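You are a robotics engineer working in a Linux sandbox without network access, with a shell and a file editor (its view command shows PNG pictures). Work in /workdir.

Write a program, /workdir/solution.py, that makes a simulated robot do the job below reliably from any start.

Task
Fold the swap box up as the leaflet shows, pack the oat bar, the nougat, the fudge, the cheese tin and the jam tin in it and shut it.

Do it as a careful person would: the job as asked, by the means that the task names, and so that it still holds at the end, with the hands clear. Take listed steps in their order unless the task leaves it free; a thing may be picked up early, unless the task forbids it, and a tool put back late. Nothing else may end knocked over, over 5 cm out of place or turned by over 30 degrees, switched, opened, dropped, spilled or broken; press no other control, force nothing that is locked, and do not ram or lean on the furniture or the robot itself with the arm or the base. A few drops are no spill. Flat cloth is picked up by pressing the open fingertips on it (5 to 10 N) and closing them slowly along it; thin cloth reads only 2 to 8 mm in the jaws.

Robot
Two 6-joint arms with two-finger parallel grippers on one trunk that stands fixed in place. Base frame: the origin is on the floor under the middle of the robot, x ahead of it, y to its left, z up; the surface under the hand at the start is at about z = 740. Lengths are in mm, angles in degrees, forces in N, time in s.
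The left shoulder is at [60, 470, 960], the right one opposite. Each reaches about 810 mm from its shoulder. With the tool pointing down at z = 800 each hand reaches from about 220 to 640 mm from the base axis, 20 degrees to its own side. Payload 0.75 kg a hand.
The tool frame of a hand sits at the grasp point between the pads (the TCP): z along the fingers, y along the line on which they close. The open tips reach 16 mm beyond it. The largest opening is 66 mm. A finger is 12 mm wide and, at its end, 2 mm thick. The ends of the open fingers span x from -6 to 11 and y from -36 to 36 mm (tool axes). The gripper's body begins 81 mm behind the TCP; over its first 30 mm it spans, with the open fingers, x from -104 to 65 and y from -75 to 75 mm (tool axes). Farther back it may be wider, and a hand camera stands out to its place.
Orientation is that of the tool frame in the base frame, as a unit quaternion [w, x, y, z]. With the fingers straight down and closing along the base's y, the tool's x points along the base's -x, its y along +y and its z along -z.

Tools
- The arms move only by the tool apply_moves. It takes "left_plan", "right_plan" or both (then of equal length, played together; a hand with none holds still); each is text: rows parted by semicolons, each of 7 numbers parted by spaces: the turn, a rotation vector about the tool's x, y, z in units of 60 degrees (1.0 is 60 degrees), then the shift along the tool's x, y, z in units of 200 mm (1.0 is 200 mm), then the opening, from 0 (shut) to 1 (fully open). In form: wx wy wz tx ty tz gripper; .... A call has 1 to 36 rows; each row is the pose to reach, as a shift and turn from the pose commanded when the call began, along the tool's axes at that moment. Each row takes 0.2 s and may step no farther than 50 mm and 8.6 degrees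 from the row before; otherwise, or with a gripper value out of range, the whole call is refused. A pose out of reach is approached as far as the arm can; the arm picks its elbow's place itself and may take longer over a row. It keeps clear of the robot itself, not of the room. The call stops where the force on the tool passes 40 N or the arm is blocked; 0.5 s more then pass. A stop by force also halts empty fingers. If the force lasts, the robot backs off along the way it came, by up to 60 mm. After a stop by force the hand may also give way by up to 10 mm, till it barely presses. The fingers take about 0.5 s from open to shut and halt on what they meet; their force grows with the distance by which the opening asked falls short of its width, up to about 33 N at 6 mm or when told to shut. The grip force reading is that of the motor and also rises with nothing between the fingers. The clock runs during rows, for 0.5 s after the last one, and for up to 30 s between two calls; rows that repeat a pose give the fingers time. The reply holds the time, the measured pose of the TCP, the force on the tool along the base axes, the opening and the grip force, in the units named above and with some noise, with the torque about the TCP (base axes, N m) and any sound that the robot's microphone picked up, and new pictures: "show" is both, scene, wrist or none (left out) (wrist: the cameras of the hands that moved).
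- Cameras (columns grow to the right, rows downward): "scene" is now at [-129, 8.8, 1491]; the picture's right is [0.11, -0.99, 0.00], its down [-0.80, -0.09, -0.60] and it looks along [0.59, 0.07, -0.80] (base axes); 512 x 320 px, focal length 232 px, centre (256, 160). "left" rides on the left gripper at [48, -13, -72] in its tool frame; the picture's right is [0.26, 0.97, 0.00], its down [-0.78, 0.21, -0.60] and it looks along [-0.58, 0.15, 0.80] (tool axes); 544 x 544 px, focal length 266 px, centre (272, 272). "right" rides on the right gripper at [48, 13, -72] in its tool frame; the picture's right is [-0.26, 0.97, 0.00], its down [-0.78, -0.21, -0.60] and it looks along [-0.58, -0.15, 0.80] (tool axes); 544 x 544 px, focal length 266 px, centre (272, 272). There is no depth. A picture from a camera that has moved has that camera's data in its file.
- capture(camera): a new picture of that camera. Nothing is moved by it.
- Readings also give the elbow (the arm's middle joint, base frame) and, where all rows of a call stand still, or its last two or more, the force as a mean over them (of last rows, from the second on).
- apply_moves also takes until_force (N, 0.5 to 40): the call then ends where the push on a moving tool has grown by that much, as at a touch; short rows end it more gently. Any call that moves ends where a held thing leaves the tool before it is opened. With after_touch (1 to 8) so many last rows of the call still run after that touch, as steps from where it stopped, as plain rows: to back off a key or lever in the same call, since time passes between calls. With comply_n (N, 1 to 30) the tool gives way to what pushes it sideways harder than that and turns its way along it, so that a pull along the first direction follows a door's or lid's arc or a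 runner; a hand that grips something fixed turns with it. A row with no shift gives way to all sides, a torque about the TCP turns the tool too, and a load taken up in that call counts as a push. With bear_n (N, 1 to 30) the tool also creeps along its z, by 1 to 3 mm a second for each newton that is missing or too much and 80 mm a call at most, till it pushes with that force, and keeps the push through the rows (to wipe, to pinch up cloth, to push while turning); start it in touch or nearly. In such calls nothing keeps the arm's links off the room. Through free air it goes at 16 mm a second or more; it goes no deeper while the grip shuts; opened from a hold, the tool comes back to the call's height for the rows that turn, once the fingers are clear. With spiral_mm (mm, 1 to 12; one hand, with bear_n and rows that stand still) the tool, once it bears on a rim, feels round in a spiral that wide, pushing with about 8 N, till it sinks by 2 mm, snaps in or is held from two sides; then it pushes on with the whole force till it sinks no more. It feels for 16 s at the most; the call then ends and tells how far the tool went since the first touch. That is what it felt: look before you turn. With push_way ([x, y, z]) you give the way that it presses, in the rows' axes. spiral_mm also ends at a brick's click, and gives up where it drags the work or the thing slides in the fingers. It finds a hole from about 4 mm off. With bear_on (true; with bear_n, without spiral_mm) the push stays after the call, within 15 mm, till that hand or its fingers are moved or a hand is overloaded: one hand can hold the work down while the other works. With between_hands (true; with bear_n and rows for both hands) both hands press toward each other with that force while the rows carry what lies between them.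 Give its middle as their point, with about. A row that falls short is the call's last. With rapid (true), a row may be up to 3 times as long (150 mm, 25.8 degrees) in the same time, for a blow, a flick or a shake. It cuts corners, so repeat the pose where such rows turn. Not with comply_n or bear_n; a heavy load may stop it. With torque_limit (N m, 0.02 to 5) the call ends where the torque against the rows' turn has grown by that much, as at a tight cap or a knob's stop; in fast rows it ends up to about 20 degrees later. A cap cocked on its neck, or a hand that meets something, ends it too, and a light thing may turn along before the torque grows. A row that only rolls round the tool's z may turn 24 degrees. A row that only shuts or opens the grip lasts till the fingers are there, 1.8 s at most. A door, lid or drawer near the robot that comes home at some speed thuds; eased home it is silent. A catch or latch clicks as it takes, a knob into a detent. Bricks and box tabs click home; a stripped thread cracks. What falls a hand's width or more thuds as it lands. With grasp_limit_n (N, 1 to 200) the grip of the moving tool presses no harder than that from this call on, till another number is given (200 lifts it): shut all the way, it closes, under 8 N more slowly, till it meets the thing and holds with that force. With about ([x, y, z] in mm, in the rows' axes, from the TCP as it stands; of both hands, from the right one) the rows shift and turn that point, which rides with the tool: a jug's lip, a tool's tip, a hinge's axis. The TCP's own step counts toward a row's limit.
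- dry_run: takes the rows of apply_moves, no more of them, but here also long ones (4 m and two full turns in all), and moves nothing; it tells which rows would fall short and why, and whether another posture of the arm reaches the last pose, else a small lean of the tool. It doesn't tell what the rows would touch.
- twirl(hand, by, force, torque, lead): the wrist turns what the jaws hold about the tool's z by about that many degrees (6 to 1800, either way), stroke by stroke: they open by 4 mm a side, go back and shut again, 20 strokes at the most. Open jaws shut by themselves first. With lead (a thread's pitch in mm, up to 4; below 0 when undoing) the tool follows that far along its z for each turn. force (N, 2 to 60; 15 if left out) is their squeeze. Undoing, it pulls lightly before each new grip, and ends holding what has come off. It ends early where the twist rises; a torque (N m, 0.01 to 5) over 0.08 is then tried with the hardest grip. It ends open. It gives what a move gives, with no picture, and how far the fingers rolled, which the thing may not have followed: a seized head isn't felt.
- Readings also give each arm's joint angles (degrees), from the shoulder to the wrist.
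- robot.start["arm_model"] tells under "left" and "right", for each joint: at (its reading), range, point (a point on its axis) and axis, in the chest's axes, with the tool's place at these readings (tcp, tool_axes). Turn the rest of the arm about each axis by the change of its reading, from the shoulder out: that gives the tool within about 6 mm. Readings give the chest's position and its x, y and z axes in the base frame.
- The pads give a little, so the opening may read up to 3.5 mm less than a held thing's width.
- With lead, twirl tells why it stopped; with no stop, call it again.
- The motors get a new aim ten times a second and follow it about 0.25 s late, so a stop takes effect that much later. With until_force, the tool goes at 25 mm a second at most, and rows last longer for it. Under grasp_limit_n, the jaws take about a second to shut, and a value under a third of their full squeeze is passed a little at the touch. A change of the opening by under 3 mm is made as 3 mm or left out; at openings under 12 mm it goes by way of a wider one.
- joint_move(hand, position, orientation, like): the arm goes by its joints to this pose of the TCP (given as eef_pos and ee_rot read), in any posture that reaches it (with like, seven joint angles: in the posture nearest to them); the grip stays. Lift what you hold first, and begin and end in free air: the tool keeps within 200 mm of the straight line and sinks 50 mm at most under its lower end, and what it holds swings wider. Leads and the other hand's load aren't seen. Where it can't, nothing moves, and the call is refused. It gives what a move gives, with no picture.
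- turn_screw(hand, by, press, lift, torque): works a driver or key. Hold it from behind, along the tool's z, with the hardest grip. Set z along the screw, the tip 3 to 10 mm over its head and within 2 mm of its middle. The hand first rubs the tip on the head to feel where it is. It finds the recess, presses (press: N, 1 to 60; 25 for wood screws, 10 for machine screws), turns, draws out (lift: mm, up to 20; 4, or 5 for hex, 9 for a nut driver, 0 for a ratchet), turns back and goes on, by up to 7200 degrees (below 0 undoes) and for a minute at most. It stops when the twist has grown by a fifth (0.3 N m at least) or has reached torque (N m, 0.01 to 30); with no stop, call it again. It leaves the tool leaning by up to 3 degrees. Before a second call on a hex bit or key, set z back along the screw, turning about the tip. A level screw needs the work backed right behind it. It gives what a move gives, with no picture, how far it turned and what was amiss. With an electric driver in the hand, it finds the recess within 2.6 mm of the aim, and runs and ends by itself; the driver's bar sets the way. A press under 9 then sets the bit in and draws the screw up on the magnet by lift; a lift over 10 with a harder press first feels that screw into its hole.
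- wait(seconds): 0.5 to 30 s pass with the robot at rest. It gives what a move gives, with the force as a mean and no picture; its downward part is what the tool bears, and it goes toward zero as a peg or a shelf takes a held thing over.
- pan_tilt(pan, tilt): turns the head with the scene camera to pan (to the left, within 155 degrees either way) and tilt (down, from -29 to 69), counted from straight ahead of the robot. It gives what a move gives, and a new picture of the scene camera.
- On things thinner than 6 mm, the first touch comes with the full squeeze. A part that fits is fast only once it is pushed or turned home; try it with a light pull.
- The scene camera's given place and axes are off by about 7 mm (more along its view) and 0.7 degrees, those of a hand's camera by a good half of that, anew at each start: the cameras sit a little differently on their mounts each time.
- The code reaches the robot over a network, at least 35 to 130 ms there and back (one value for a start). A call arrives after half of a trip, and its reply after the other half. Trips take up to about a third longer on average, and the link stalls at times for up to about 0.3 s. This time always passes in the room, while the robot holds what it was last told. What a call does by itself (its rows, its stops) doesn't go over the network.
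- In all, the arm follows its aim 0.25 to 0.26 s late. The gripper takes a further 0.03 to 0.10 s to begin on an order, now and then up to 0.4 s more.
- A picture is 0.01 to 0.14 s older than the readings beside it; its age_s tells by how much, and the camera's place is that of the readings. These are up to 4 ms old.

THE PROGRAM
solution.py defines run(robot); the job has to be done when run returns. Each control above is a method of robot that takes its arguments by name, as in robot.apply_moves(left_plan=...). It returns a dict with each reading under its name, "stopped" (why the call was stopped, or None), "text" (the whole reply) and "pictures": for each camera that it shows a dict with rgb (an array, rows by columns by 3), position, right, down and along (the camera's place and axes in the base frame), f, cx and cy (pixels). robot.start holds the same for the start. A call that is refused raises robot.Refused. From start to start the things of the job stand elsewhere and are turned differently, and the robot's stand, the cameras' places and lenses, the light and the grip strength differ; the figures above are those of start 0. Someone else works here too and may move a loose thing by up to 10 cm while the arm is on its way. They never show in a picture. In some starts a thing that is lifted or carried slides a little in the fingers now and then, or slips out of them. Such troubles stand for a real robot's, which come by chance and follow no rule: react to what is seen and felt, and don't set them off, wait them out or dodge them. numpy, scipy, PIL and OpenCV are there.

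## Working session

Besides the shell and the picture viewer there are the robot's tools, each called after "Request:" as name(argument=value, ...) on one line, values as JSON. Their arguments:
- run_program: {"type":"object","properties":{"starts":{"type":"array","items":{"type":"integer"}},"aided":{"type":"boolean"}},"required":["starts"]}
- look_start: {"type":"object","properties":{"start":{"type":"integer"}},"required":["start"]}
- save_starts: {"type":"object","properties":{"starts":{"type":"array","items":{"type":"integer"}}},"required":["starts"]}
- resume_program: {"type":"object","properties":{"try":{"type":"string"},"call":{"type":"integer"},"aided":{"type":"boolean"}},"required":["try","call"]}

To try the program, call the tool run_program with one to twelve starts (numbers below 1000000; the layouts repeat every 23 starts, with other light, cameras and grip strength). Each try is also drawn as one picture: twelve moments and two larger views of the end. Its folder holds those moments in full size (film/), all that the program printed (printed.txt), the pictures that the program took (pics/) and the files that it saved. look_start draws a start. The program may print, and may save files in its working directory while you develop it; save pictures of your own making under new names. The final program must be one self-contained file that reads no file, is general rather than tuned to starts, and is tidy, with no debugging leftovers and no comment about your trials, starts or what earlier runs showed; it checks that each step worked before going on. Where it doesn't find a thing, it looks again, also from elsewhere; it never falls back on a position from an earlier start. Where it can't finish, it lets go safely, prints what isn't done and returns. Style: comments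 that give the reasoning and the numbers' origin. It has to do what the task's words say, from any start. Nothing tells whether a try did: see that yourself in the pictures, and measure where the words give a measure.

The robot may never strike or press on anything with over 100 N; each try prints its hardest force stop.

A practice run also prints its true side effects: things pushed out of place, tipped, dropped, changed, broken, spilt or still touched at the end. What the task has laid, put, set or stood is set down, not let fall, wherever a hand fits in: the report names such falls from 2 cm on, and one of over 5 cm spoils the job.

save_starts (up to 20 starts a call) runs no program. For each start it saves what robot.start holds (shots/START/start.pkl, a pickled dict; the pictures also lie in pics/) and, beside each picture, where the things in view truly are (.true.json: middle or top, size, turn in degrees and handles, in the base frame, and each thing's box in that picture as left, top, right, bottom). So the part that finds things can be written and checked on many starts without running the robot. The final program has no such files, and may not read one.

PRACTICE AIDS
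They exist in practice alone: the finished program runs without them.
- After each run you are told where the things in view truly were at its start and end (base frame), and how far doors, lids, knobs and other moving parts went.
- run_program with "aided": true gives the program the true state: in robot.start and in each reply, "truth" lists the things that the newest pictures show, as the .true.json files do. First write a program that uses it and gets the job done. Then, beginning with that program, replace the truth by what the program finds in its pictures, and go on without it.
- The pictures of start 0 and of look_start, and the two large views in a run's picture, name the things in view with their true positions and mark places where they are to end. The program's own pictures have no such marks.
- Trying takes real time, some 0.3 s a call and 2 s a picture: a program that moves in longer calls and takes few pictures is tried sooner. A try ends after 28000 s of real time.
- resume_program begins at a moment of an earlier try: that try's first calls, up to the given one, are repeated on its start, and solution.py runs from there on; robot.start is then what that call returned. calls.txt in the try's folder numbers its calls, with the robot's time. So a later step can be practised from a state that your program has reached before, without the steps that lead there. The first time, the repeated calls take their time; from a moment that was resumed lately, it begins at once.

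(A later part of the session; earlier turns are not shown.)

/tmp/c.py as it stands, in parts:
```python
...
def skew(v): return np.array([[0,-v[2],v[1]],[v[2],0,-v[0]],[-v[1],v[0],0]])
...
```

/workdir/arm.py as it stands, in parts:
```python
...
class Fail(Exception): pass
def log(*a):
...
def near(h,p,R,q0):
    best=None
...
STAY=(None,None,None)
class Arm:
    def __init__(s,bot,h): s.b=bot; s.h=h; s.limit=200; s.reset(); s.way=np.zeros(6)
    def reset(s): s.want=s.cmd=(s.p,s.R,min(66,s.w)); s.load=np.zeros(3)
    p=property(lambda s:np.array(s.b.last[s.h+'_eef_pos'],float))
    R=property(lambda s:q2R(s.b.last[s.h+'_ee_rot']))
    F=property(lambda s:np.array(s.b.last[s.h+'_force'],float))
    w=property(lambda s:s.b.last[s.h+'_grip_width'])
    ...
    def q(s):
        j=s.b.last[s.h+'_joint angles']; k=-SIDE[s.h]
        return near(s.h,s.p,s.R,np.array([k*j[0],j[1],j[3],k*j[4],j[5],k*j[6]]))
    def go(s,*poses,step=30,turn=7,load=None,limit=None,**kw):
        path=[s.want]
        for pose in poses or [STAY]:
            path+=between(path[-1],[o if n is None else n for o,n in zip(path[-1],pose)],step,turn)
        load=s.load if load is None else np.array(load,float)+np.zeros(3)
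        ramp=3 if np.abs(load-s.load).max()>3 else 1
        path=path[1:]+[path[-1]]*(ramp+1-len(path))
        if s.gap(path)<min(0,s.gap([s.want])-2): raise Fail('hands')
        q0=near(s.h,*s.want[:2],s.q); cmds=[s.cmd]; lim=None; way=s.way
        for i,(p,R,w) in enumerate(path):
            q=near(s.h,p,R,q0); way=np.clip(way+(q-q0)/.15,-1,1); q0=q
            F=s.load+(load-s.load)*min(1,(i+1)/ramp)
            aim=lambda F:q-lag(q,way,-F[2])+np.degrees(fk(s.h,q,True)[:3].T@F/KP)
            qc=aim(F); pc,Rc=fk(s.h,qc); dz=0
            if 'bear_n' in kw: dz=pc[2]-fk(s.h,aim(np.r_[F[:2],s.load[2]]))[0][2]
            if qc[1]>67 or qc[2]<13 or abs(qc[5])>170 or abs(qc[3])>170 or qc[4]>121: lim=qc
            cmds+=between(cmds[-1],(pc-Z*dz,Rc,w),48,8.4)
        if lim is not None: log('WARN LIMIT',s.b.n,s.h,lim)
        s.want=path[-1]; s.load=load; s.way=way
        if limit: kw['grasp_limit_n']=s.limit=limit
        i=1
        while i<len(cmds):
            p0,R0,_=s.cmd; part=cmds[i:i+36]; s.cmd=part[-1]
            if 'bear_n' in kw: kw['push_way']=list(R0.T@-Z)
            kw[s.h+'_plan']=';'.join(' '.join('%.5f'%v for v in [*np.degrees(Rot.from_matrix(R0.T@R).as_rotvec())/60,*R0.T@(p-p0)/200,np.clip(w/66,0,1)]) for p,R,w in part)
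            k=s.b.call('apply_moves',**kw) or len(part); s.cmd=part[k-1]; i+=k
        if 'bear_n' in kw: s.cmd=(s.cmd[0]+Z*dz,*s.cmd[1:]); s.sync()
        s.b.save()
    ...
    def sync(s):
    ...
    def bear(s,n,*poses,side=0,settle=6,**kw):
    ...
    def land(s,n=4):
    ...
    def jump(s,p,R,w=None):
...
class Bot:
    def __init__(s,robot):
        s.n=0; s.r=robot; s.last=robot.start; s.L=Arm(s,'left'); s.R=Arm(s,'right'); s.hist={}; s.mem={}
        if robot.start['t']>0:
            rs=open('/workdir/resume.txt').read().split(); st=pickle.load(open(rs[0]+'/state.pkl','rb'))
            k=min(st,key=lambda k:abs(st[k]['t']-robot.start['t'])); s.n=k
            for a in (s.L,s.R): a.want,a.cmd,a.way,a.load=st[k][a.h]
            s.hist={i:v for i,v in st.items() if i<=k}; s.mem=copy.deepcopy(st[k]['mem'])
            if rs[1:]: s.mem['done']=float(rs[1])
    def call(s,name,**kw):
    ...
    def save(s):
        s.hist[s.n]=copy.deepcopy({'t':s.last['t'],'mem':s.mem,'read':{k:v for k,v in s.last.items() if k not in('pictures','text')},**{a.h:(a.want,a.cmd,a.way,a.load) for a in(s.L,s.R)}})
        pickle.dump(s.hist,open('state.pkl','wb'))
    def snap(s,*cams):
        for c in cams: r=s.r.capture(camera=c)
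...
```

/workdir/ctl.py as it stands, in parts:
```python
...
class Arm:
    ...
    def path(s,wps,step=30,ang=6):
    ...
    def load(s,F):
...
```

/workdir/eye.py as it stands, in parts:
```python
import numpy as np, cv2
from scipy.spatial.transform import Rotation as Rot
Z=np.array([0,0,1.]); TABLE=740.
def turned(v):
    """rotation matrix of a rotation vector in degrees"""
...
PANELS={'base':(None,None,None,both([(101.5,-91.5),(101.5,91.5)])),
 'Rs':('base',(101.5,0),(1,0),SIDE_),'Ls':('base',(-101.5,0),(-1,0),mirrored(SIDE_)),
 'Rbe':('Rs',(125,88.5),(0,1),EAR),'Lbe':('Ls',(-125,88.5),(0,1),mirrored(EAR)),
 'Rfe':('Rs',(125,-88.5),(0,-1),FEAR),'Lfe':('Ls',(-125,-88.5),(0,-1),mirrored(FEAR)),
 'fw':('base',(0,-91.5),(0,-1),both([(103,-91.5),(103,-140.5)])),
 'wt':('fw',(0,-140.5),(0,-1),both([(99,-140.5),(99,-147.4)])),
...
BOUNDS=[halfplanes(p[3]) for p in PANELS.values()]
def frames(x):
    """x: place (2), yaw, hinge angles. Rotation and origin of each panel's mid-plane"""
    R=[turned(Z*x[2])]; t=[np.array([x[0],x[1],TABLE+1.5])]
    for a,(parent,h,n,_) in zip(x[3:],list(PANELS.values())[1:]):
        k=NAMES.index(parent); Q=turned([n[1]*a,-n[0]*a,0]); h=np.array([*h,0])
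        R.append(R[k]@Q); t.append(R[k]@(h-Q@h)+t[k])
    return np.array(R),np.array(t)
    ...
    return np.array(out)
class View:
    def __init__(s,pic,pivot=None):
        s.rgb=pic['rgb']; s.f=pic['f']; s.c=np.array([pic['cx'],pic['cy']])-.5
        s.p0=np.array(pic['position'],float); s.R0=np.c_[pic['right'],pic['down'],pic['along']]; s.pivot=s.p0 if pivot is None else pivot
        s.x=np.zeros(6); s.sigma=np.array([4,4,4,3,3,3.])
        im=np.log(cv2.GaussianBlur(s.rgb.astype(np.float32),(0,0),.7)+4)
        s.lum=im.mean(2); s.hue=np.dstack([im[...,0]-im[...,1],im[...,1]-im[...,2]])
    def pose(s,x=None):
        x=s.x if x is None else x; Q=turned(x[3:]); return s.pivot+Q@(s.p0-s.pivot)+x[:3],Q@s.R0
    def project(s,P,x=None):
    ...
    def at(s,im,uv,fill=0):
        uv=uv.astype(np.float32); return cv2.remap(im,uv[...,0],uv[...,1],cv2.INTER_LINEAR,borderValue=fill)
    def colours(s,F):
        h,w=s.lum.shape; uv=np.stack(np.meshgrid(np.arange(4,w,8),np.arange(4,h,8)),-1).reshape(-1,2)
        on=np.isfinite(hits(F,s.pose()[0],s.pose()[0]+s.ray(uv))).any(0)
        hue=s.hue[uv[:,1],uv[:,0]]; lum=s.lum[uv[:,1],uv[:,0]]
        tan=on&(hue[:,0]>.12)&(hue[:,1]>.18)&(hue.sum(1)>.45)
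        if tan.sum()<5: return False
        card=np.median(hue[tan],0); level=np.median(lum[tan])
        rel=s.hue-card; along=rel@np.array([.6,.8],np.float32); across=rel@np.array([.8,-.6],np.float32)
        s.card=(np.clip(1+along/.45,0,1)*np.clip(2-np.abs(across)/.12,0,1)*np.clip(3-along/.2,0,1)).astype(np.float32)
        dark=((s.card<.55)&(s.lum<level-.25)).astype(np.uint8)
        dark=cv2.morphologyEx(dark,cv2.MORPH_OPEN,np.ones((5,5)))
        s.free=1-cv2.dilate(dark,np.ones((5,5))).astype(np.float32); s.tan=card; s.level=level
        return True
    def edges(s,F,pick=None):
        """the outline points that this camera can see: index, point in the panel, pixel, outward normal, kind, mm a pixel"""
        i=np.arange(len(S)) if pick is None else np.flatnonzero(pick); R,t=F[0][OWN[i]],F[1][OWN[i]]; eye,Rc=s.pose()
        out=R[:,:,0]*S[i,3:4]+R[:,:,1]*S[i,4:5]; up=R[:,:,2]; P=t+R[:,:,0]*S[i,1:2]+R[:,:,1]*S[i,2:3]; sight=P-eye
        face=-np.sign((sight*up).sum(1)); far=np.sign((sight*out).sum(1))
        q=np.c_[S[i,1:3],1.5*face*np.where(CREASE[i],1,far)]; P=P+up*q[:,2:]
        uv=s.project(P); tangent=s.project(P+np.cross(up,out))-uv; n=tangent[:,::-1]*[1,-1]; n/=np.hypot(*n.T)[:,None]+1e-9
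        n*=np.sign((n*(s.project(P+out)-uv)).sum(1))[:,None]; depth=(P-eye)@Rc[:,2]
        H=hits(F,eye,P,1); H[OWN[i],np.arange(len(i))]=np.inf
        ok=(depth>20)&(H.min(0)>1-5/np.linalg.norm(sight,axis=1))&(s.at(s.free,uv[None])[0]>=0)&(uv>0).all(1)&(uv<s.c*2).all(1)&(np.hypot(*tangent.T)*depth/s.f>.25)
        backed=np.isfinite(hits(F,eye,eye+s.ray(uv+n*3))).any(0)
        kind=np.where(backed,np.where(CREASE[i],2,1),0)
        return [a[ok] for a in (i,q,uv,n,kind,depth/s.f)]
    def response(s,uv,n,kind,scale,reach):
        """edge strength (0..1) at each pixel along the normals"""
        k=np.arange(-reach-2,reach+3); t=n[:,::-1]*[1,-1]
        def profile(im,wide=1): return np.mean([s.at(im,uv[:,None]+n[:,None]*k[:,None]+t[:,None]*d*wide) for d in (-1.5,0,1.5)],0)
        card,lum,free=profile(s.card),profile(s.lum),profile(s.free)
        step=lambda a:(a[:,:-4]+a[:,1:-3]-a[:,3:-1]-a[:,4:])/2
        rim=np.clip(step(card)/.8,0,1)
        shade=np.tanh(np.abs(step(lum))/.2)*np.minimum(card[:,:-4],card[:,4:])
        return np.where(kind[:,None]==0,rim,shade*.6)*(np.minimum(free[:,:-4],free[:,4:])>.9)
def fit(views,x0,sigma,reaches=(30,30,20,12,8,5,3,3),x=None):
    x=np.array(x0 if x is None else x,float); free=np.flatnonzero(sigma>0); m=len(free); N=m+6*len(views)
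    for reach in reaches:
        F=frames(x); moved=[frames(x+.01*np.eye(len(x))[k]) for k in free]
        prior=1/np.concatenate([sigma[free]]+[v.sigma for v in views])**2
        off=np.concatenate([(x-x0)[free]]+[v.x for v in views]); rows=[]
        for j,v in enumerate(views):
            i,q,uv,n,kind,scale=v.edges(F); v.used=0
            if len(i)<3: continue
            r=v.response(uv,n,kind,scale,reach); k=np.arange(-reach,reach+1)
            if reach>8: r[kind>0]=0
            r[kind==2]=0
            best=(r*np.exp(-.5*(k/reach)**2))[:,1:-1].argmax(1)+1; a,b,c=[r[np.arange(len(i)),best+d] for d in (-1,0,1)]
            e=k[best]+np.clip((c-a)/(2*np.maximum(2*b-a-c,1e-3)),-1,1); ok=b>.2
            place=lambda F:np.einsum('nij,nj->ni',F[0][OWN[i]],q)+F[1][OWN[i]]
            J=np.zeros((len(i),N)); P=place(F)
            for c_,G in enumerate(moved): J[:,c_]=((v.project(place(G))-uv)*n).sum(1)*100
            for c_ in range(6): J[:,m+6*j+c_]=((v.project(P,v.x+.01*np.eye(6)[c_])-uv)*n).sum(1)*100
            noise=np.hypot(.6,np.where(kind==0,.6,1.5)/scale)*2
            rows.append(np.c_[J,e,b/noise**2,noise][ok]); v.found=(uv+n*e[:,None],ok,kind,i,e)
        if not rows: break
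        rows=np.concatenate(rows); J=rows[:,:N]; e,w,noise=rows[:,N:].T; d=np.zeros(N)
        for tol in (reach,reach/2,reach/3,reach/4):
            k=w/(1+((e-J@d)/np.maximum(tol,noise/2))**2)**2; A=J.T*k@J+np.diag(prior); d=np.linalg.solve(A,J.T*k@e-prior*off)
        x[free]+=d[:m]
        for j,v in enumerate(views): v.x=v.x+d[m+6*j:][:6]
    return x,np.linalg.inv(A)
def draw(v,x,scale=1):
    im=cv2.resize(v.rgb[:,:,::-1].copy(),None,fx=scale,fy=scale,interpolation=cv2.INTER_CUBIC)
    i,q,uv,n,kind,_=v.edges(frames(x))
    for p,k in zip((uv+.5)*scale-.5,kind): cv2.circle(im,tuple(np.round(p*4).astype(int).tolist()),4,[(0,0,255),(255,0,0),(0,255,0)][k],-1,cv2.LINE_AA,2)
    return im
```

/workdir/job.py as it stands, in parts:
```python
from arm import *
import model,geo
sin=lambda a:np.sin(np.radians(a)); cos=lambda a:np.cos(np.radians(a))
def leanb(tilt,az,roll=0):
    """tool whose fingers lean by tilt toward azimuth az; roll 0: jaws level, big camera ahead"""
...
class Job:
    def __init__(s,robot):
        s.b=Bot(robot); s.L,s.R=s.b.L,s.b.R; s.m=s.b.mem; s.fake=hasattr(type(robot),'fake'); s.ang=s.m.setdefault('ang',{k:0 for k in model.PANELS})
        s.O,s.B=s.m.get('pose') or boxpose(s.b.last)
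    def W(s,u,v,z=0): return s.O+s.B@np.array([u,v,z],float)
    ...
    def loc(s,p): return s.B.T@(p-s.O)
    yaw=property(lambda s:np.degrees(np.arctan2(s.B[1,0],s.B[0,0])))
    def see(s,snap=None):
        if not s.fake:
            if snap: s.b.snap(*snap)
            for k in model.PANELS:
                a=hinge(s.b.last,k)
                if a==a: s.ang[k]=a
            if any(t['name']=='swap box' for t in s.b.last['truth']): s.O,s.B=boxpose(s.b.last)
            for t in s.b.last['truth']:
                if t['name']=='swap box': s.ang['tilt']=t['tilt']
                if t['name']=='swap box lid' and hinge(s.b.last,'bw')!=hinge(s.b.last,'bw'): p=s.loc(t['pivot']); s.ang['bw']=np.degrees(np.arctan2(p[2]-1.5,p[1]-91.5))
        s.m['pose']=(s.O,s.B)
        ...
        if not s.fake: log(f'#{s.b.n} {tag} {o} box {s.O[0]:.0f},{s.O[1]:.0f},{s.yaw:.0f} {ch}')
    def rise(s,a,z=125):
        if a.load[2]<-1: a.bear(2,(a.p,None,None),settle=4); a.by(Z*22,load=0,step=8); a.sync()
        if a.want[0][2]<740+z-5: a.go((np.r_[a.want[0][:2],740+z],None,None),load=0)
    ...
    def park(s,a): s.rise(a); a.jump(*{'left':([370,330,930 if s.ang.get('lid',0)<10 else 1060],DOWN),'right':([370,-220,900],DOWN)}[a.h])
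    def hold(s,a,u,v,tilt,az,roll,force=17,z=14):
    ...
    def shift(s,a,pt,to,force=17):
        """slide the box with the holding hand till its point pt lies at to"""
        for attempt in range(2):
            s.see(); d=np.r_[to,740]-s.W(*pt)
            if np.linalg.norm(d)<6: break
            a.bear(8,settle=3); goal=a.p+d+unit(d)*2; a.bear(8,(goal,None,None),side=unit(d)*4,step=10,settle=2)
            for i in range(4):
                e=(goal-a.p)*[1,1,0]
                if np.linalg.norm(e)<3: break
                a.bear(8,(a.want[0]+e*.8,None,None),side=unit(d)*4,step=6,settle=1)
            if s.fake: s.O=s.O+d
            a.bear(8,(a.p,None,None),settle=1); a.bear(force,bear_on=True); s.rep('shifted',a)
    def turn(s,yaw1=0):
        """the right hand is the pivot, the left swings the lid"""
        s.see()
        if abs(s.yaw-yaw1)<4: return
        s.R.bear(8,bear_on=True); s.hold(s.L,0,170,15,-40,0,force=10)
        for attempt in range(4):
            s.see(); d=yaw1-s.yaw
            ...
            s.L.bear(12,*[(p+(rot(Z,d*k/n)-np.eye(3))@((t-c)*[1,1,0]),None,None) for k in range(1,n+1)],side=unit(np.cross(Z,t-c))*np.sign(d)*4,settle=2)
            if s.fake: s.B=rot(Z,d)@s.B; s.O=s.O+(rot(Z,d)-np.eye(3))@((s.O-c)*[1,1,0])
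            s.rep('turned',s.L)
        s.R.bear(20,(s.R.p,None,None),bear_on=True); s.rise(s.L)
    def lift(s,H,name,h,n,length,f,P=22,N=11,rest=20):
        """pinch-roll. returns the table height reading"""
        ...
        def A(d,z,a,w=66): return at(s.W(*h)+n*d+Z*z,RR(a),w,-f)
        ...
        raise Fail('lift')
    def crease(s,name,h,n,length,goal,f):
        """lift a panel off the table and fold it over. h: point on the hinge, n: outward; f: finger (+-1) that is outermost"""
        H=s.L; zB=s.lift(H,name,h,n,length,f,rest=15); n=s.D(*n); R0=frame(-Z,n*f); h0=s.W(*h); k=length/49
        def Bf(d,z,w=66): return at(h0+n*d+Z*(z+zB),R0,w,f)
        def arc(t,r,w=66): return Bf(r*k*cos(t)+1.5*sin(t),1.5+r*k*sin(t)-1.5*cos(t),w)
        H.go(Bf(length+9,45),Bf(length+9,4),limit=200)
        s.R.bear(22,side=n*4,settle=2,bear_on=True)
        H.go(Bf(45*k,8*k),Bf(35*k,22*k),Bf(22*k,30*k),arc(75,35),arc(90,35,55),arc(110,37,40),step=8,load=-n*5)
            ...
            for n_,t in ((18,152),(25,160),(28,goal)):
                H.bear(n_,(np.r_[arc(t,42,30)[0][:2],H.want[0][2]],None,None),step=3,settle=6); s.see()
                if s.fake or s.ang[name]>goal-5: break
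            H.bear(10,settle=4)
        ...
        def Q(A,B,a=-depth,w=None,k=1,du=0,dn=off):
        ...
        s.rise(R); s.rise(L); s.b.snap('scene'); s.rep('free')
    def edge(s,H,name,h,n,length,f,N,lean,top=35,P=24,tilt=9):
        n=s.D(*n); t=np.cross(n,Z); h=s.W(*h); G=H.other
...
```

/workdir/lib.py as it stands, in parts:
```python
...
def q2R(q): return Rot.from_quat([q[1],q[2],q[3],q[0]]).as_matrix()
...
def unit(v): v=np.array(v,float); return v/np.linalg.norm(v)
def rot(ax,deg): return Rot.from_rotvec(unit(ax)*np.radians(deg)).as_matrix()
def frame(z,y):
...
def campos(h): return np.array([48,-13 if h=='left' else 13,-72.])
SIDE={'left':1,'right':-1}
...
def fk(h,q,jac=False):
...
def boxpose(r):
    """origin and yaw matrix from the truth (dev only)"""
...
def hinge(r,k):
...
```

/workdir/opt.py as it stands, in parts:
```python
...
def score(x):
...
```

```bash
cd /workdir; cp job.py old/job68.py; cp arm.py old/arm68.py; cp eye.py old/eye69.py; python3 - <<'EOF'
s=open('eye.py').read()
a=s.index('class View:'); b=s.index('    def pose(s,x=None):')
s=s[:a]+'''def skew(v): return np.cross(np.eye(3),v)
SPREAD={'scene':[6,6,6,.8,.8,.8],**{h:[1,.5,.7,2.5,2.5,2.5,6,6,2,3,3,4,.4,.4,.4] for h in SIDE}}
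TAN=np.array([.6,.8],np.float32); ACROSS=np.array([.8,-.6],np.float32)
class View:
    def __init__(s,name,pic,q,mem,loaded=False):
        s.name=name; s.mem=mem; s.q=q; s.rgb=pic['rgb']; s.f=pic['f']; s.c=np.array([pic['cx'],pic['cy']])-.5
        s.given=np.array(pic['position'],float),np.c_[pic['right'],pic['down'],pic['along']]
        s.x=np.zeros(6); s.sigma=np.repeat((.7,.05) if name=='scene' else (2.5,1) if loaded else (1,.25),3); s.place()
        im=np.log(cv2.GaussianBlur(s.rgb.astype(np.float32),(0,0),.7)+4)
        s.lum=im.mean(2); s.hue=np.dstack([im[...,0]-im[...,1],im[...,1]-im[...,2]]); s.colours()
    def place(s):
        c=s.mem['calib'][s.name]; p,R=s.given
        if s.name=='scene': s.p0=s.pivot=p+c[:3]; s.R0=turned(c[3:])@R; s.A=np.eye(6); return
        t,T=fk(s.name,s.q); s.pivot,Q=fk(s.name,s.q+c[:6]); s.pivot=s.pivot+c[6:9]
        s.p0=s.pivot+Q@(T.T@(p-t)+c[9:12]); s.R0=Q@turned(c[12:])@T.T@R; k=np.pi/180
        J=fk(s.name,s.q+c[:6],True); J[:3]*=1000*k
        s.A=np.c_[J,np.eye(6)[:,:3],np.block([[Q,skew(s.p0-s.pivot)@Q*k],[0*Q,Q]])]
'''+s[b:]
a=s.index('    def colours(s,F):'); b=s.index('    def edges(s,F')
s=s[:a]+'''    def colours(s):
        if s.name not in s.mem['tan']:
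            P=np.stack(np.meshgrid(np.arange(250,570,5.),np.arange(-150,400,5.),TABLE),-1)[:,:,0]; uv=s.project(P)
            hue,lum=s.at(s.hue,uv).reshape(-1,2),s.at(s.lum,uv).ravel(); hue=hue[lum>np.percentile(lum,90)-.9]; t=hue@TAN
            lo,hi=np.percentile(t,(8,92)); card,table=np.median(hue[t>(lo+hi)/2],0),np.median(hue[t<(lo+hi)/2],0)
            s.mem['tan'][s.name]=card,(card-table)@TAN
        card,gap=s.mem['tan'][s.name]; rel=s.hue-card; t=rel@TAN/gap
        s.card=(np.clip(1+t,0,1)*np.clip(2-np.abs(rel@ACROSS)/.1,0,1)*np.clip(3-t*2.5,0,1)).astype(np.float32)
        s.level=np.percentile(s.lum[s.card>.85],60) if (s.card>.85).any() else s.lum.mean()
        s.card*=np.clip((s.lum-s.level+1.3)/.3,0,1)
        dark=((s.card<.6)&(s.lum<s.level-.2)).astype(np.uint8)
        dark=cv2.morphologyEx(dark,cv2.MORPH_OPEN,np.ones((4,4)))
        s.free=1-cv2.dilate(dark,np.ones((5,5))).astype(np.float32)
    def silhouette(s,F,k=2):
        im=np.zeros(s.lum[::k,::k].shape,np.uint8); eye,Rc=s.pose()
        for R,t,P in zip(*F,SLABS):
            P=P@R.T+t
            if ((P-eye)@Rc[:,2]).min()>15: cv2.fillConvexPoly(im,cv2.convexHull(np.round(s.project(P)*16/k).astype(np.int32)),1,shift=4)
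        return im
'''+s[b:]
s=s.replace("def frames(x):","SLABS=[np.array([(u,v,z) for u,v in p[3] for z in (-1.5,1.5)]) for p in PANELS.values()]\ndef frames(x):")
s=s.replace("import numpy as np, cv2\n","import numpy as np, cv2\nfrom lib import fk,SIDE\n")
a=s.index('def fit('); b=s.index('def draw(')
s=s[:a]+'''def find(v,x,span,swing):
    """coarse search for the box's place: its panels should cover card and have table round them"""
    x=np.array(x,float); F=frames(x); i,q,uv,n,kind,scale=v.edges(F,inside=False); rim=kind==0
    P=(np.einsum('nij,nj->ni',F[0][OWN[i]],q)+F[1][OWN[i]])[rim][::2]-[*x[:2],0]; n=n[rim][::2]
    g=np.arange(-span,span+1,8.); G=np.stack(np.meshgrid(g+x[0],g+x[1],0),-1).reshape(-1,1,3)
    k=12/np.median(scale); sure=cv2.GaussianBlur((v.card*2-1)*v.free,(0,0),k/2); best=-9
    for a in np.arange(-swing,swing+1,3.):
        uv=v.project(P@turned(Z*a).T+G); score=(v.at(sure,uv-n*k)-v.at(sure,uv+n*k)).mean(1)
        if score.max()>best: best=score.max(); place=[*G[score.argmax(),0,:2],x[2]+a]
    x[:3]=place
    return x
def fit(views,x0,sigma,reaches=(16,12,8,5,3,3),x=None,calibrate=False,pick=None):
    x=np.array(x0 if x is None else x,float); free=np.flatnonzero(sigma>0); m=len(free); calib=views[0].mem['calib']
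    cams=list(calib) if calibrate else []; prior=1/np.concatenate([sigma[free]]+[v.sigma for v in views]+[SPREAD[c] for c in cams])**2
    N=len(prior); first=dict(zip(cams,np.cumsum([m+6*len(views)]+[len(calib[c]) for c in cams])))
    for reach in reaches:
        F=frames(x); moved=[frames(x+.01*np.eye(len(x))[k]) for k in free]
        off=np.concatenate([(x-x0)[free]]+[v.x for v in views]+[calib[c] for c in cams]); rows=[np.zeros((0,N+3))]
        for j,v in enumerate(views):
            i,q,uv,n,kind,scale=v.edges(F,pick); v.seen=v.met=0
            if len(i)<3: continue
            wide=max(2,min(40,int(round(reach/np.median(scale)))))
            r,clear=v.response(uv,n,kind,scale,wide); k=np.arange(-wide,wide+1)
            r[kind>(reach<=8)]=0
            best=(r*np.exp(-.5*(k/wide)**2))[:,1:-1].argmax(1)+1; a,b,c=[r[np.arange(len(i)),best+d] for d in (-1,0,1)]
            e=k[best]+np.clip((c-a)/(2*np.maximum(2*b-a-c,1e-3)),-1,1); ok=b>.2
            place=lambda F:np.einsum('nij,nj->ni',F[0][OWN[i]],q)+F[1][OWN[i]]
            J=np.zeros((len(i),N)); P=place(F)
            for c_,G in enumerate(moved): J[:,c_]=((v.project(place(G))-uv)*n).sum(1)*100
            K=J[:,m+6*j:][:,:6]=np.array([((v.project(P,v.x+.01*d)-uv)*n).sum(1)*100 for d in np.eye(6)]).T
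            if calibrate: J[:,first[v.name]:][:,:v.A.shape[1]]=K@v.A
            noise=np.hypot(.6*scale,np.where(kind==0,.6,1.5))
            rows.append(np.c_[J*scale[:,None],e*scale,b/(2*noise)**2,noise][ok])
            rim=(kind==0)&clear[:,wide]; v.seen=rim.sum(); v.met=(rim&ok&(np.abs(e)*scale<2+noise)).sum()
        rows=np.concatenate(rows); J=rows[:,:N]; e,w,noise=rows[:,N:].T; d=np.zeros(N)
        for tol in (reach,reach/2,reach/3,reach/4):
            k=w/(1+((e-J@d)/np.maximum(tol,noise*1.5))**2)**2; A=J.T*k@J+np.diag(prior); d=np.linalg.solve(A,J.T*k@e-prior*off)
        x[free]+=d[:m]
        for c in cams: calib[c]=calib[c]+d[first[c]:][:len(calib[c])]
        for j,v in enumerate(views): v.x=v.x+d[m+6*j:][:6]; v.place()
    spread=np.zeros(len(x)); spread[free]=np.sqrt(np.diag(np.linalg.inv(A))[:m])
    return x,spread
def calibrate(views):
    """views: the scene first, then the hands' views of the flat blank"""
    x=find(views[0],np.r_[390,65,8,np.zeros(14)],140,45); sigma=np.r_[30,30,10,np.zeros(14)]
    x0,_=fit(views[:1],x,sigma)
    return fit(views,x0,sigma,(40,40,25,16,8,5,3,3),calibrate=True)[0]
'''+s[b:]
s=s.replace("def edges(s,F,pick=None):","def edges(s,F,pick=None,inside=True):").replace("&(s.at(s.free,uv[None])[0]>=0)&(uv>0).all(1)&(uv<s.c*2).all(1)&","&((uv>0).all(1)&(uv<s.c*2).all(1)|(not inside))&")
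s=s.replace("        return np.where(kind[:,None]==0,rim,shade*.6)*(np.minimum(free[:,:-4],free[:,4:])>.9)","        clear=np.minimum(free[:,:-4],free[:,4:])>.9\n        return np.where(kind[:,None]==0,rim,shade*.6)*clear,clear")
open('eye.py','w').write(s)

s=open('arm.py').read()
s=s.replace("""    def reset(s): s.want=s.cmd=(s.p,s.R,min(66,s.w)); s.load=np.zeros(3)
    p=property(lambda s:np.array(s.b.last[s.h+'_eef_pos'],float))
    R=property(lambda s:q2R(s.b.last[s.h+'_ee_rot']))
""","""    def reset(s): s.want=(s.p,s.R,min(66,s.w)); s.cmd=(*s.read,min(66,s.w)); s.load=np.zeros(3)
    read=property(lambda s:(np.array(s.b.last[s.h+'_eef_pos'],float),q2R(s.b.last[s.h+'_ee_rot'])))
    dq=property(lambda s:s.b.mem['calib'][s.h][:6])
    base=property(lambda s:s.b.mem['calib'][s.h][6:9])
    p=property(lambda s:fk(s.h,s.q+s.dq)[0]+s.base)
    R=property(lambda s:fk(s.h,s.q+s.dq)[1])
    def joints(s,p,R,q0): return near(s.h,p-s.base,R,q0+s.dq)-s.dq
""")
s=s.replace("return near(s.h,s.p,s.R,np.array([k*j[0]","return near(s.h,*s.read,np.array([k*j[0]")
s=s.replace("q0=near(s.h,*s.want[:2],s.q); cmds","q0=s.joints(*s.want[:2],s.q); cmds").replace("q=near(s.h,p,R,q0); way","q=s.joints(p,R,q0); way")
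s=s.replace("s.L=Arm(s,'left'); s.R=Arm(s,'right'); s.hist={}; s.mem={}","s.hist={}; s.mem={'calib':{'scene':np.zeros(6),'left':np.zeros(15),'right':np.zeros(15)},'tan':{}}; s.L=Arm(s,'left'); s.R=Arm(s,'right')")
s=s.replace("""        pickle.dump(s.hist,open('state.pkl','wb'))
""","""    def dump(s): pickle.dump(s.hist,open('state.pkl','wb'))
""")
open('arm.py','w').write(s)

s=open('job.py').read()
s=s.replace("import model,geo","import model,geo,eye,os")
a=s.index("        s.O,s.B=s.m.get('pose')"); b=s.index("    def W(s")
s=s[:a]+"        s.O,s.B=s.m.get('pose') or boxpose(s.b.last); s.true=s.m.setdefault('true',dict(s.ang))\n"+s[b:]
a=s.index("    def see(s,snap=None):"); b=s.index("    def rise(s")
s=s[:a]+'''    x=property(lambda s:np.r_[s.O[:2],s.yaw,[s.ang[k] for k in eye.HINGES]])
    def take(s,x): s.O,s.B=s.m['pose']=np.r_[x[:2],740],rot(Z,x[2]); s.ang.update(zip(eye.HINGES,x[3:]))
    def shot(s,name):
        r=s.b.snap(name); a={'left':s.L,'right':s.R}.get(name); s.truth()
        return name,r['pictures'][name],a and a.q,a is not None and a.load[2]<-1
    def views(s,shots): return [eye.View(n,p,q,s.m,l) for n,p,q,l in shots]
    def truth(s):
        for k in model.PANELS:
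            a=hinge(s.b.last,k)
            if a==a: s.true[k]=a
        for t in s.b.last['truth']:
            if t['name']=='swap box': s.true['tilt']=t['tilt']; O,B=boxpose(s.b.last); s.m['tpose']=np.r_[O[:2],np.degrees(np.arctan2(B[1,0],B[0,0]))]
    def keep(s,tag,**d):
        os.makedirs('looks',exist_ok=True)
        pickle.dump(dict(d,calib=s.m['calib'],tan=s.m['tan'],true=dict(s.true),tpose=s.m.get('tpose'),truth=s.b.last['truth']),open(f'looks/{s.b.n:04d}_{tag}.pkl','wb'))
    def calibrate(s):
        POSES={'left':[(430,70,210,35,-130,140),(280,40,140,25,60,80),(320,250,160,35,150,-170),(340,220,160,40,-70,-80),(490,-20,140,40,-50,90),(390,190,150,35,80,-110),(300,140,160,35,170,-20),(310,30,170,35,-30,-150)],
         'right':[(390,-110,170,30,-60,100),(280,120,140,40,10,140),(520,-90,220,25,60,-80),(310,160,160,40,90,-60),(420,-110,210,40,0,-110),(300,-100,140,35,170,110),(370,-110,130,35,90,130),(380,-100,120,35,180,-80)]}
        d=np.array([410,20,740])-s.b.r.start['pictures']['scene']['position']
        s.b.call('pan_tilt',pan=np.degrees(np.arctan2(d[1],d[0])),tilt=min(69,np.degrees(np.arctan2(-d[2],np.hypot(*d[:2]))))); shots=[]
        s.park(s.R)
        for a in (s.L,s.R):
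            for x,y,z,*lean in POSES[a.h]:
                a.jump(np.array([x,y,740.+z]),leanb(*lean),66); a.go(STAY)
                if not s.fake: shots.append(s.shot(a.h))
            s.park(a)
        if s.fake: return
        shots.insert(0,s.shot('scene')); s.keep('cal',shots=shots); V=s.views(shots); s.take(eye.calibrate(V))
        for a in (s.L,s.R): a.want=(a.p,a.R,a.want[2])
        log('cal',s.x[:3],s.m['tpose'],[f'{v.met}/{v.seen}' for v in V],*s.m['calib'].values(),[round(float(g),2) for _,g in s.m['tan'].values()]); s.b.save()
    def viewpoint(s,a,target,height,R):
        d=R@unit([-.2,0,1]); return target+d*height/d[2]-R@campos(a.h),R,66
    def look(s,tag,a=None,v=0,u=0,height=340,lean=(12,0,0),**unsure):
        if a: s.reach(a,s.viewpoint(a,s.W(u,v),height,leanb(*lean))); a.go(STAY)
        if s.fake: return
        shots=[s.shot(n) for n in ['scene']+[b.h for b in (s.L,s.R) if b is a or np.linalg.norm(b.p-s.O)<250]]
        s.keep(tag,shots=shots,x=s.x,unsure=unsure); s.ang.update({k:s.true[k] for k in eye.HINGES}); V=s.views(shots)
        x=s.x; x[:3]=s.m['tpose']; x,sp=eye.fit(V,x,np.r_[8,8,3,np.zeros(14)]); s.take(x)
        s.rep(f"look {tag} d{x[:3]-s.m['tpose']} "+' '.join(f'{v.met}/{v.seen}' for v in V))
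    def see(s,snap=None):
        if snap: s.look('see')
    def rep(s,tag,a=None,keys=None):
        o=''
        if s.fake: return
        s.truth()
        if a: o=f"e{np.round(s.B.T@(a.p-a.want[0])).astype(int)} F{np.round(s.B.T@a.F).astype(int)} w{a.w:.0f}"
        old=s.m.get('shown',{}); ch=' '.join(f'{k}={v:.0f}' for k,v in s.true.items() if abs(v-old.get(k,0))>1.5 or keys and k in keys); s.m['shown']={k:v if abs(v-old.get(k,0))>1.5 else old.get(k,0) for k,v in s.true.items()}
        log(f"#{s.b.n} {tag} {o} box {s.m['tpose'].round().astype(int)} {ch}")
'''+s[b:]
s=s.replace("s.see(); d=np.r_[to,740]-s.W(*pt)","d=np.r_[to,740]-s.W(*pt)").replace("            if s.fake: s.O=s.O+d\n            a.bear(8,(a.p,None,None),settle=1); a.bear(force,bear_on=True); s.rep('shifted',a)","            s.O=s.O+d\n            a.bear(8,(a.p,None,None),settle=1); a.bear(force,bear_on=True); s.look('shifted')")
s=s.replace("            if s.fake: s.B=rot(Z,d)@s.B; s.O=s.O+(rot(Z,d)-np.eye(3))@((s.O-c)*[1,1,0])\n            s.rep('turned',s.L)","            s.B=rot(Z,d)@s.B; s.O=s.O+(rot(Z,d)-np.eye(3))@((s.O-c)*[1,1,0])\n            s.look('turned')")
a=s.index("    def lift(s,H"); b=s.index("    def crease(s")
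s=s[:a]+s[b:]
s=s.replace("H=s.L; zB=s.lift(H,name,h,n,length,f,rest=15); n=","H=s.L; zB=0; n=").replace("H.go(Bf(length+9,45),Bf(length+9,4),limit=200)\n        s.R.bear(22,side=n*4,settle=2,bear_on=True)","s.reach(H,Bf(length+9,45)); H.go(Bf(length+9,4),limit=200)\n        s.R.bear(20,side=n*3,settle=2,bear_on=True)")
s=s.replace("step=3,settle=6); s.see()\n                if s.fake or s.ang[name]>goal-5: break","step=3,settle=6); s.rep(f'press {s.loc(H.tip(f))}',H)\n                if s.fake or s.loc(H.tip(f))[2]<19: break")
a=s.index("    def edge(s,H")
s=s[:a]+'''    def edge(s,H,name,h,n,length,f,N,lean,top=55,tilt=9,grip=24):
        n=s.D(*n); t=np.cross(n,Z); h=s.W(*h); G=H.other
        t=t*np.sign(t@(h-[60,470*SIDE[H.h],0]))
        R=rot(np.cross(Z,n),tilt)@frame(t*sin(lean)-Z*cos(lean),n*f)
        def T(d,z): return at(h+n*d+Z*z,R,66,f)
        def tip(): p=H.tip(f)-h; return np.array([p@n,p@t,p[2]])
        s.reach(H,T(length+6,12)); H.land(3); a=tip(); z=a[2]
        G.bear(20,side=n*3,settle=3,bear_on=True)
        H.bear(5,T(length-1,z),side=-n*8,step=1.5,settle=4); b=tip(); h=h+t*b[1]
        H.go(T(b[0]-1,b[2]),STAY,load=-n*N-Z*3); c=tip(); d=c[0]-length; h=h+t*c[1]; z=c[2]
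        H.go(*[T(d+length*cos(e),z+length*sin(e)) for e in np.linspace(3,grip,int(length/7))],load=-n*N+Z*2); e=tip(); s.rep(f'{name} N{N} {a} {b} {c} {e}',H)
        high=z+length*sin(grip)
        H.go(*[T(d+(high-z)/np.tan(np.radians(e))+8*(e-grip)/(top-grip),high+8*(e-grip)/(top-grip)) for e in np.linspace(grip,top,6)[1:]],load=-n*7); s.rep(f'top {tip()}',H)
        H.go(T(length+10,high+8),load=0,step=8); H.go(T(length+10,60)); H.sync()
        G.bear(17,(G.p,None,None),settle=2,bear_on=True)
        if s.fake: s.ang[name]=.59*(top-16)
'''
open('job.py','w').write(s)
EOF
cat > solution.py <<'EOF'
import sys,os; sys.path.insert(0,'/workdir')
from job import *
def run(robot):
    j=Job(robot); L,R=j.L,j.R
    H1=(R,0,-58,38,90,-45); H2=(L,5,-20,30,-92,-50); H3=(R,0,45,32,75,0)
    def s1(): j.calibrate()
    def s2(): j.hold(*H1); j.look('held'); j.shift(R,(0,0),(406,135)); j.turn()
    def side(su):
        k={-1:'Ls',1:'Rs'}[su]
        for i in range(3):
            j.hold(*H1); j.shift(R,(0,0),({-1:408,1:395}[su],138)); j.look('pre',L)
            if j.ang[k]>14: break
            j.edge(L,k,(su*101.5,-22),(su,0),49,1,12,{-1:15,1:25}[su]); j.look('lifted',L,**{k:(0,50)})
            if j.ang[k]>14: break
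        else: raise Fail('lift')
        j.shift(R,(su*101.5,62),(408+su*100,205)); j.crease(k,(su*101.5,62),(su,0),49,163,1); j.look('side',L,**{k:(0,100),k[0]+'fe':(-60,10),k[0]+'be':(-60,10)})
    def s3(): side(-1)
    def s4(): side(1)
    try:
      for k,f in enumerate([s1,s2,s3,s4],1):
        if j.m.get('done',0)>=k: continue
        try: f()
        except Fail as e: print('FAIL',k,e,'@',j.b.n); log('FAIL',k,e); break
        j.m['done']=k; j.b.save(); log('==',k,'@',j.b.n)
    finally: j.b.dump()
    print({k:round(v) for k,v in j.true.items() if abs(v)>2})
EOF
cat > /tmp/a.py <<'EOF'
import sys,time; sys.path.insert(0,'/workdir')
from arm import *
import eye
np.set_printoptions(precision=2)
for st in range(4):
    D=pickle.load(open(f'runs/069_start{st}/cal.pkl','rb')); S0=pickle.load(open(f'shots/{st}/start.pkl','rb'))
    mem={'calib':{'scene':np.zeros(6),'left':np.zeros(15),'right':np.zeros(15)},'tan':{}}; t0=time.time()
    V=[eye.View('scene',S0['pictures']['scene'],None,mem)]
    for h,pic,r,way in D[:8]+D[22:30]:
        j=r[h+'_joint angles']; k=-SIDE[h]
        V.append(eye.View(h,pic,near(h,np.array(r[h+'_eef_pos']),q2R(r[h+'_ee_rot']),np.array([k*j[0],j[1],j[3],k*j[4],j[5],k*j[6]])),mem))
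    x=eye.calibrate(V); print(st,x[:3],boxpose(D[0][2])[0],time.time()-t0,[f'{v.met}/{v.seen}' for v in V],mem)
EOF
python3 /tmp/a.py; for i in 0 1 3; do python3 fake.py $i; done
```

```text
0 [440.59  60.65   6.91] [437.96  59.04 740.  ] 1.6744880676269531 ['182/184', '65/65', '104/104', '83/83', '81/82', '96/96', '75/75', '51/51', '63/66', '46/46', '130/130', '139/140', '94/94', '180/182', '108/108', '130/130', '91/91'] {'calib': {'scene': array([ 0.17, -4.22, -0.45, -0.77, -0.42, -0.44]), 'left': array([ 0.28,  0.1 , -0.24, -0.33, -0.52,  2.46, -1.88,  2.59,  0.36, -2.6 ,  0.08, -0.4 , -0.21, -0.04,  0.07]), 'right': array([-0.58,  0.05, -0.11,  1.41,  0.13,  0.04,  1.43,  2.41,  0.08,  3.7 ,  1.7 ,  1.45,  0.03,  0.3 , -0.01])}, 'tan': {'scene': (array([0.18, 0.31], dtype=float32), np.float32(0.27637088)), 'left': (array([0.2 , 0.32], dtype=float32), np.float32(0.25993118)), 'right': (array([0.21, 0.34], dtype=float32), np.float32(0.28734282))}}
1 [375.07  19.35  -6.36] [375.2  21.  740. ] 1.6356372833251953 ['158/159', '106/109', '75/75', '57/57', '107/107', '94/98', '111/111', '88/88', '117/117', '106/106', '131/132', '104/105', '52/52', '44/44', '97/100', '119/121', '51/51'] {'calib': {'scene': array([-5.17,  0.75,  2.84,  0.61, -0.27, -0.23]), 'left': array([-0.97,  0.04,  0.18,  2.76, -0.77, -1.99, -0.84, -3.46,  0.13,  1.94, -3.53, -3.93, -0.03, -0.13, -0.01]), 'right': array([-0.21, -0.03,  0.08, -0.41,  2.6 , -0.06,  5.95,  2.43, -0.04,  2.78,  0.27, -0.84,  0.08, -0.01,  0.01])}, 'tan': {'scene': (array([0.23, 0.32], dtype=float32), np.float32(0.27305478)), 'left': (array([0.23, 0.33], dtype=float32), np.float32(0.29964077)), 'right': (array([0.25, 0.32], dtype=float32), np.float32(0.28392792))}}
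2 [415.15  77.84  -2.28] [410.86  85.39 740.  ] 1.6117122173309326 ['220/221', '127/127', '73/73', '96/96', '53/53', '63/63', '77/77', '114/115', '81/81', '143/143', '134/134', '100/100', '55/60', '55/56', '112/112', '52/52', '133/162'] {'calib': {'scene': array([ 1.89,  3.59, -8.33, -0.03, -0.77,  0.21]), 'left': array([-0.34,  0.16, -0.39,  0.02, -1.25,  3.68, -0.72, -5.42,  0.25, -0.32,  2.54, -2.63,  0.11, -0.49,  0.06]), 'right': array([ 0.48,  0.23, -0.17, -3.29, -0.49,  2.6 , -1.59,  1.63, -0.64, -1.39,  3.26,  1.63,  0.13, -0.03,  0.01])}, 'tan': {'scene': (array([0.21, 0.33], dtype=float32), np.float32(0.259938)), 'left': (array([0.19, 0.3 ], dtype=float32), np.float32(0.2646061)), 'right': (array([0.22, 0.33], dtype=float32), np.float32(0.26917437))}}
3 [364.52 101.46   3.91] [367.2  98.2 740. ] 1.6216063499450684 ['154/155', '81/81', '94/94', '66/66', '31/31', '25/25', '57/57', '49/49', '44/44', '138/138', '48/48', '114/115', '58/58', '77/77', '105/107', '52/52', '40/41'] {'calib': {'scene': array([-5.33, -3.03,  7.1 ,  0.12, -0.41, -0.34]), 'left': array([-0.98,  0.12,  0.01,  3.33,  0.43,  1.76, -0.99,  0.73, -0.16, -0.82,  0.32, -1.53, -0.11, -0.08,  0.04]), 'right': array([-0.3 , -0.03, -0.1 ,  0.93,  2.52,  1.09,  5.9 ,  2.5 , -0.47, -4.51, -0.11,  5.04, -0.02, -0.17,  0.01])}, 'tan': {'scene': (array([0.2 , 0.35], dtype=float32), np.float32(0.26756543)), 'left': (array([0.21, 0.34], dtype=float32), np.float32(0.27973711)), 'right': (array([0.23, 0.35], dtype=float32), np.float32(0.27205822))}}
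== 1 @ 36
== 2 @ 58
== 3 @ 105
  WARN call 130 {'hands': np.float64(16.0)}
  WARN call 131 {'hands': np.float64(-11.0)}
  WARN call 132 {'hands': np.float64(1.0)}
  WARN call 133 {'hands': np.float64(0.0)}
== 4 @ 158
calls 158 t 268.4999999999956
== 1 @ 36
== 2 @ 57
== 3 @ 104
  WARN call 129 {'hands': np.float64(16.0)}
  WARN call 130 {'hands': np.float64(-11.0)}
  WARN call 131 {'hands': np.float64(1.0)}
  WARN call 132 {'hands': np.float64(0.0)}
== 4 @ 157
calls 157 t 268.39999999999566
== 1 @ 36
== 2 @ 57
== 3 @ 103
  WARN call 128 {'hands': np.float64(16.0)}
  WARN call 129 {'hands': np.float64(-10.0)}
  WARN call 130 {'hands': np.float64(2.0)}
  WARN call 131 {'hands': np.float64(1.0)}
== 4 @ 156
calls 156 t 265.09999999999576
```

```bash
cd /workdir; sed -i 's/(su,0),49,1,12/(su,0),49,-su,12/' solution.py; python3 - <<'EOF'
s=open('/workdir/job.py').read()
s=s.replace("        log('cal',s.x[:3]","        s.m['gauge']=s.x[:3]-s.m['tpose']\n        log('cal',s.x[:3]")
s=s.replace("x=s.x; x[:3]=s.m['tpose']; x,sp","x=s.x; x[:3]=s.m['tpose']+s.m['gauge']; x,sp").replace("d{x[:3]-s.m['tpose']}","d{x[:3]-s.m['tpose']-s.m['gauge']}").replace("tpose=s.m.get('tpose'),","tpose=s.m.get('tpose'),gauge=s.m.get('gauge'),")
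open('/workdir/job.py','w').write(s)
EOF
python3 fake.py 0; python3 fake.py 11
```

```text
== 1 @ 36
== 2 @ 58
== 3 @ 105
  WARN call 130 {'hands': np.float64(15.0)}
  WARN call 131 {'hands': np.float64(-19.0)}
  WARN call 132 {'hands': np.float64(1.0)}
  WARN call 133 {'hands': np.float64(-1.0)}
== 4 @ 158
calls 158 t 267.89999999999566
== 1 @ 36
== 2 @ 57
== 3 @ 104
  WARN call 129 {'hands': np.float64(15.0)}
  WARN call 130 {'hands': np.float64(-19.0)}
  WARN call 131 {'hands': np.float64(1.0)}
  WARN call 132 {'hands': np.float64(-1.0)}
== 4 @ 157
calls 157 t 268.3999999999956
```

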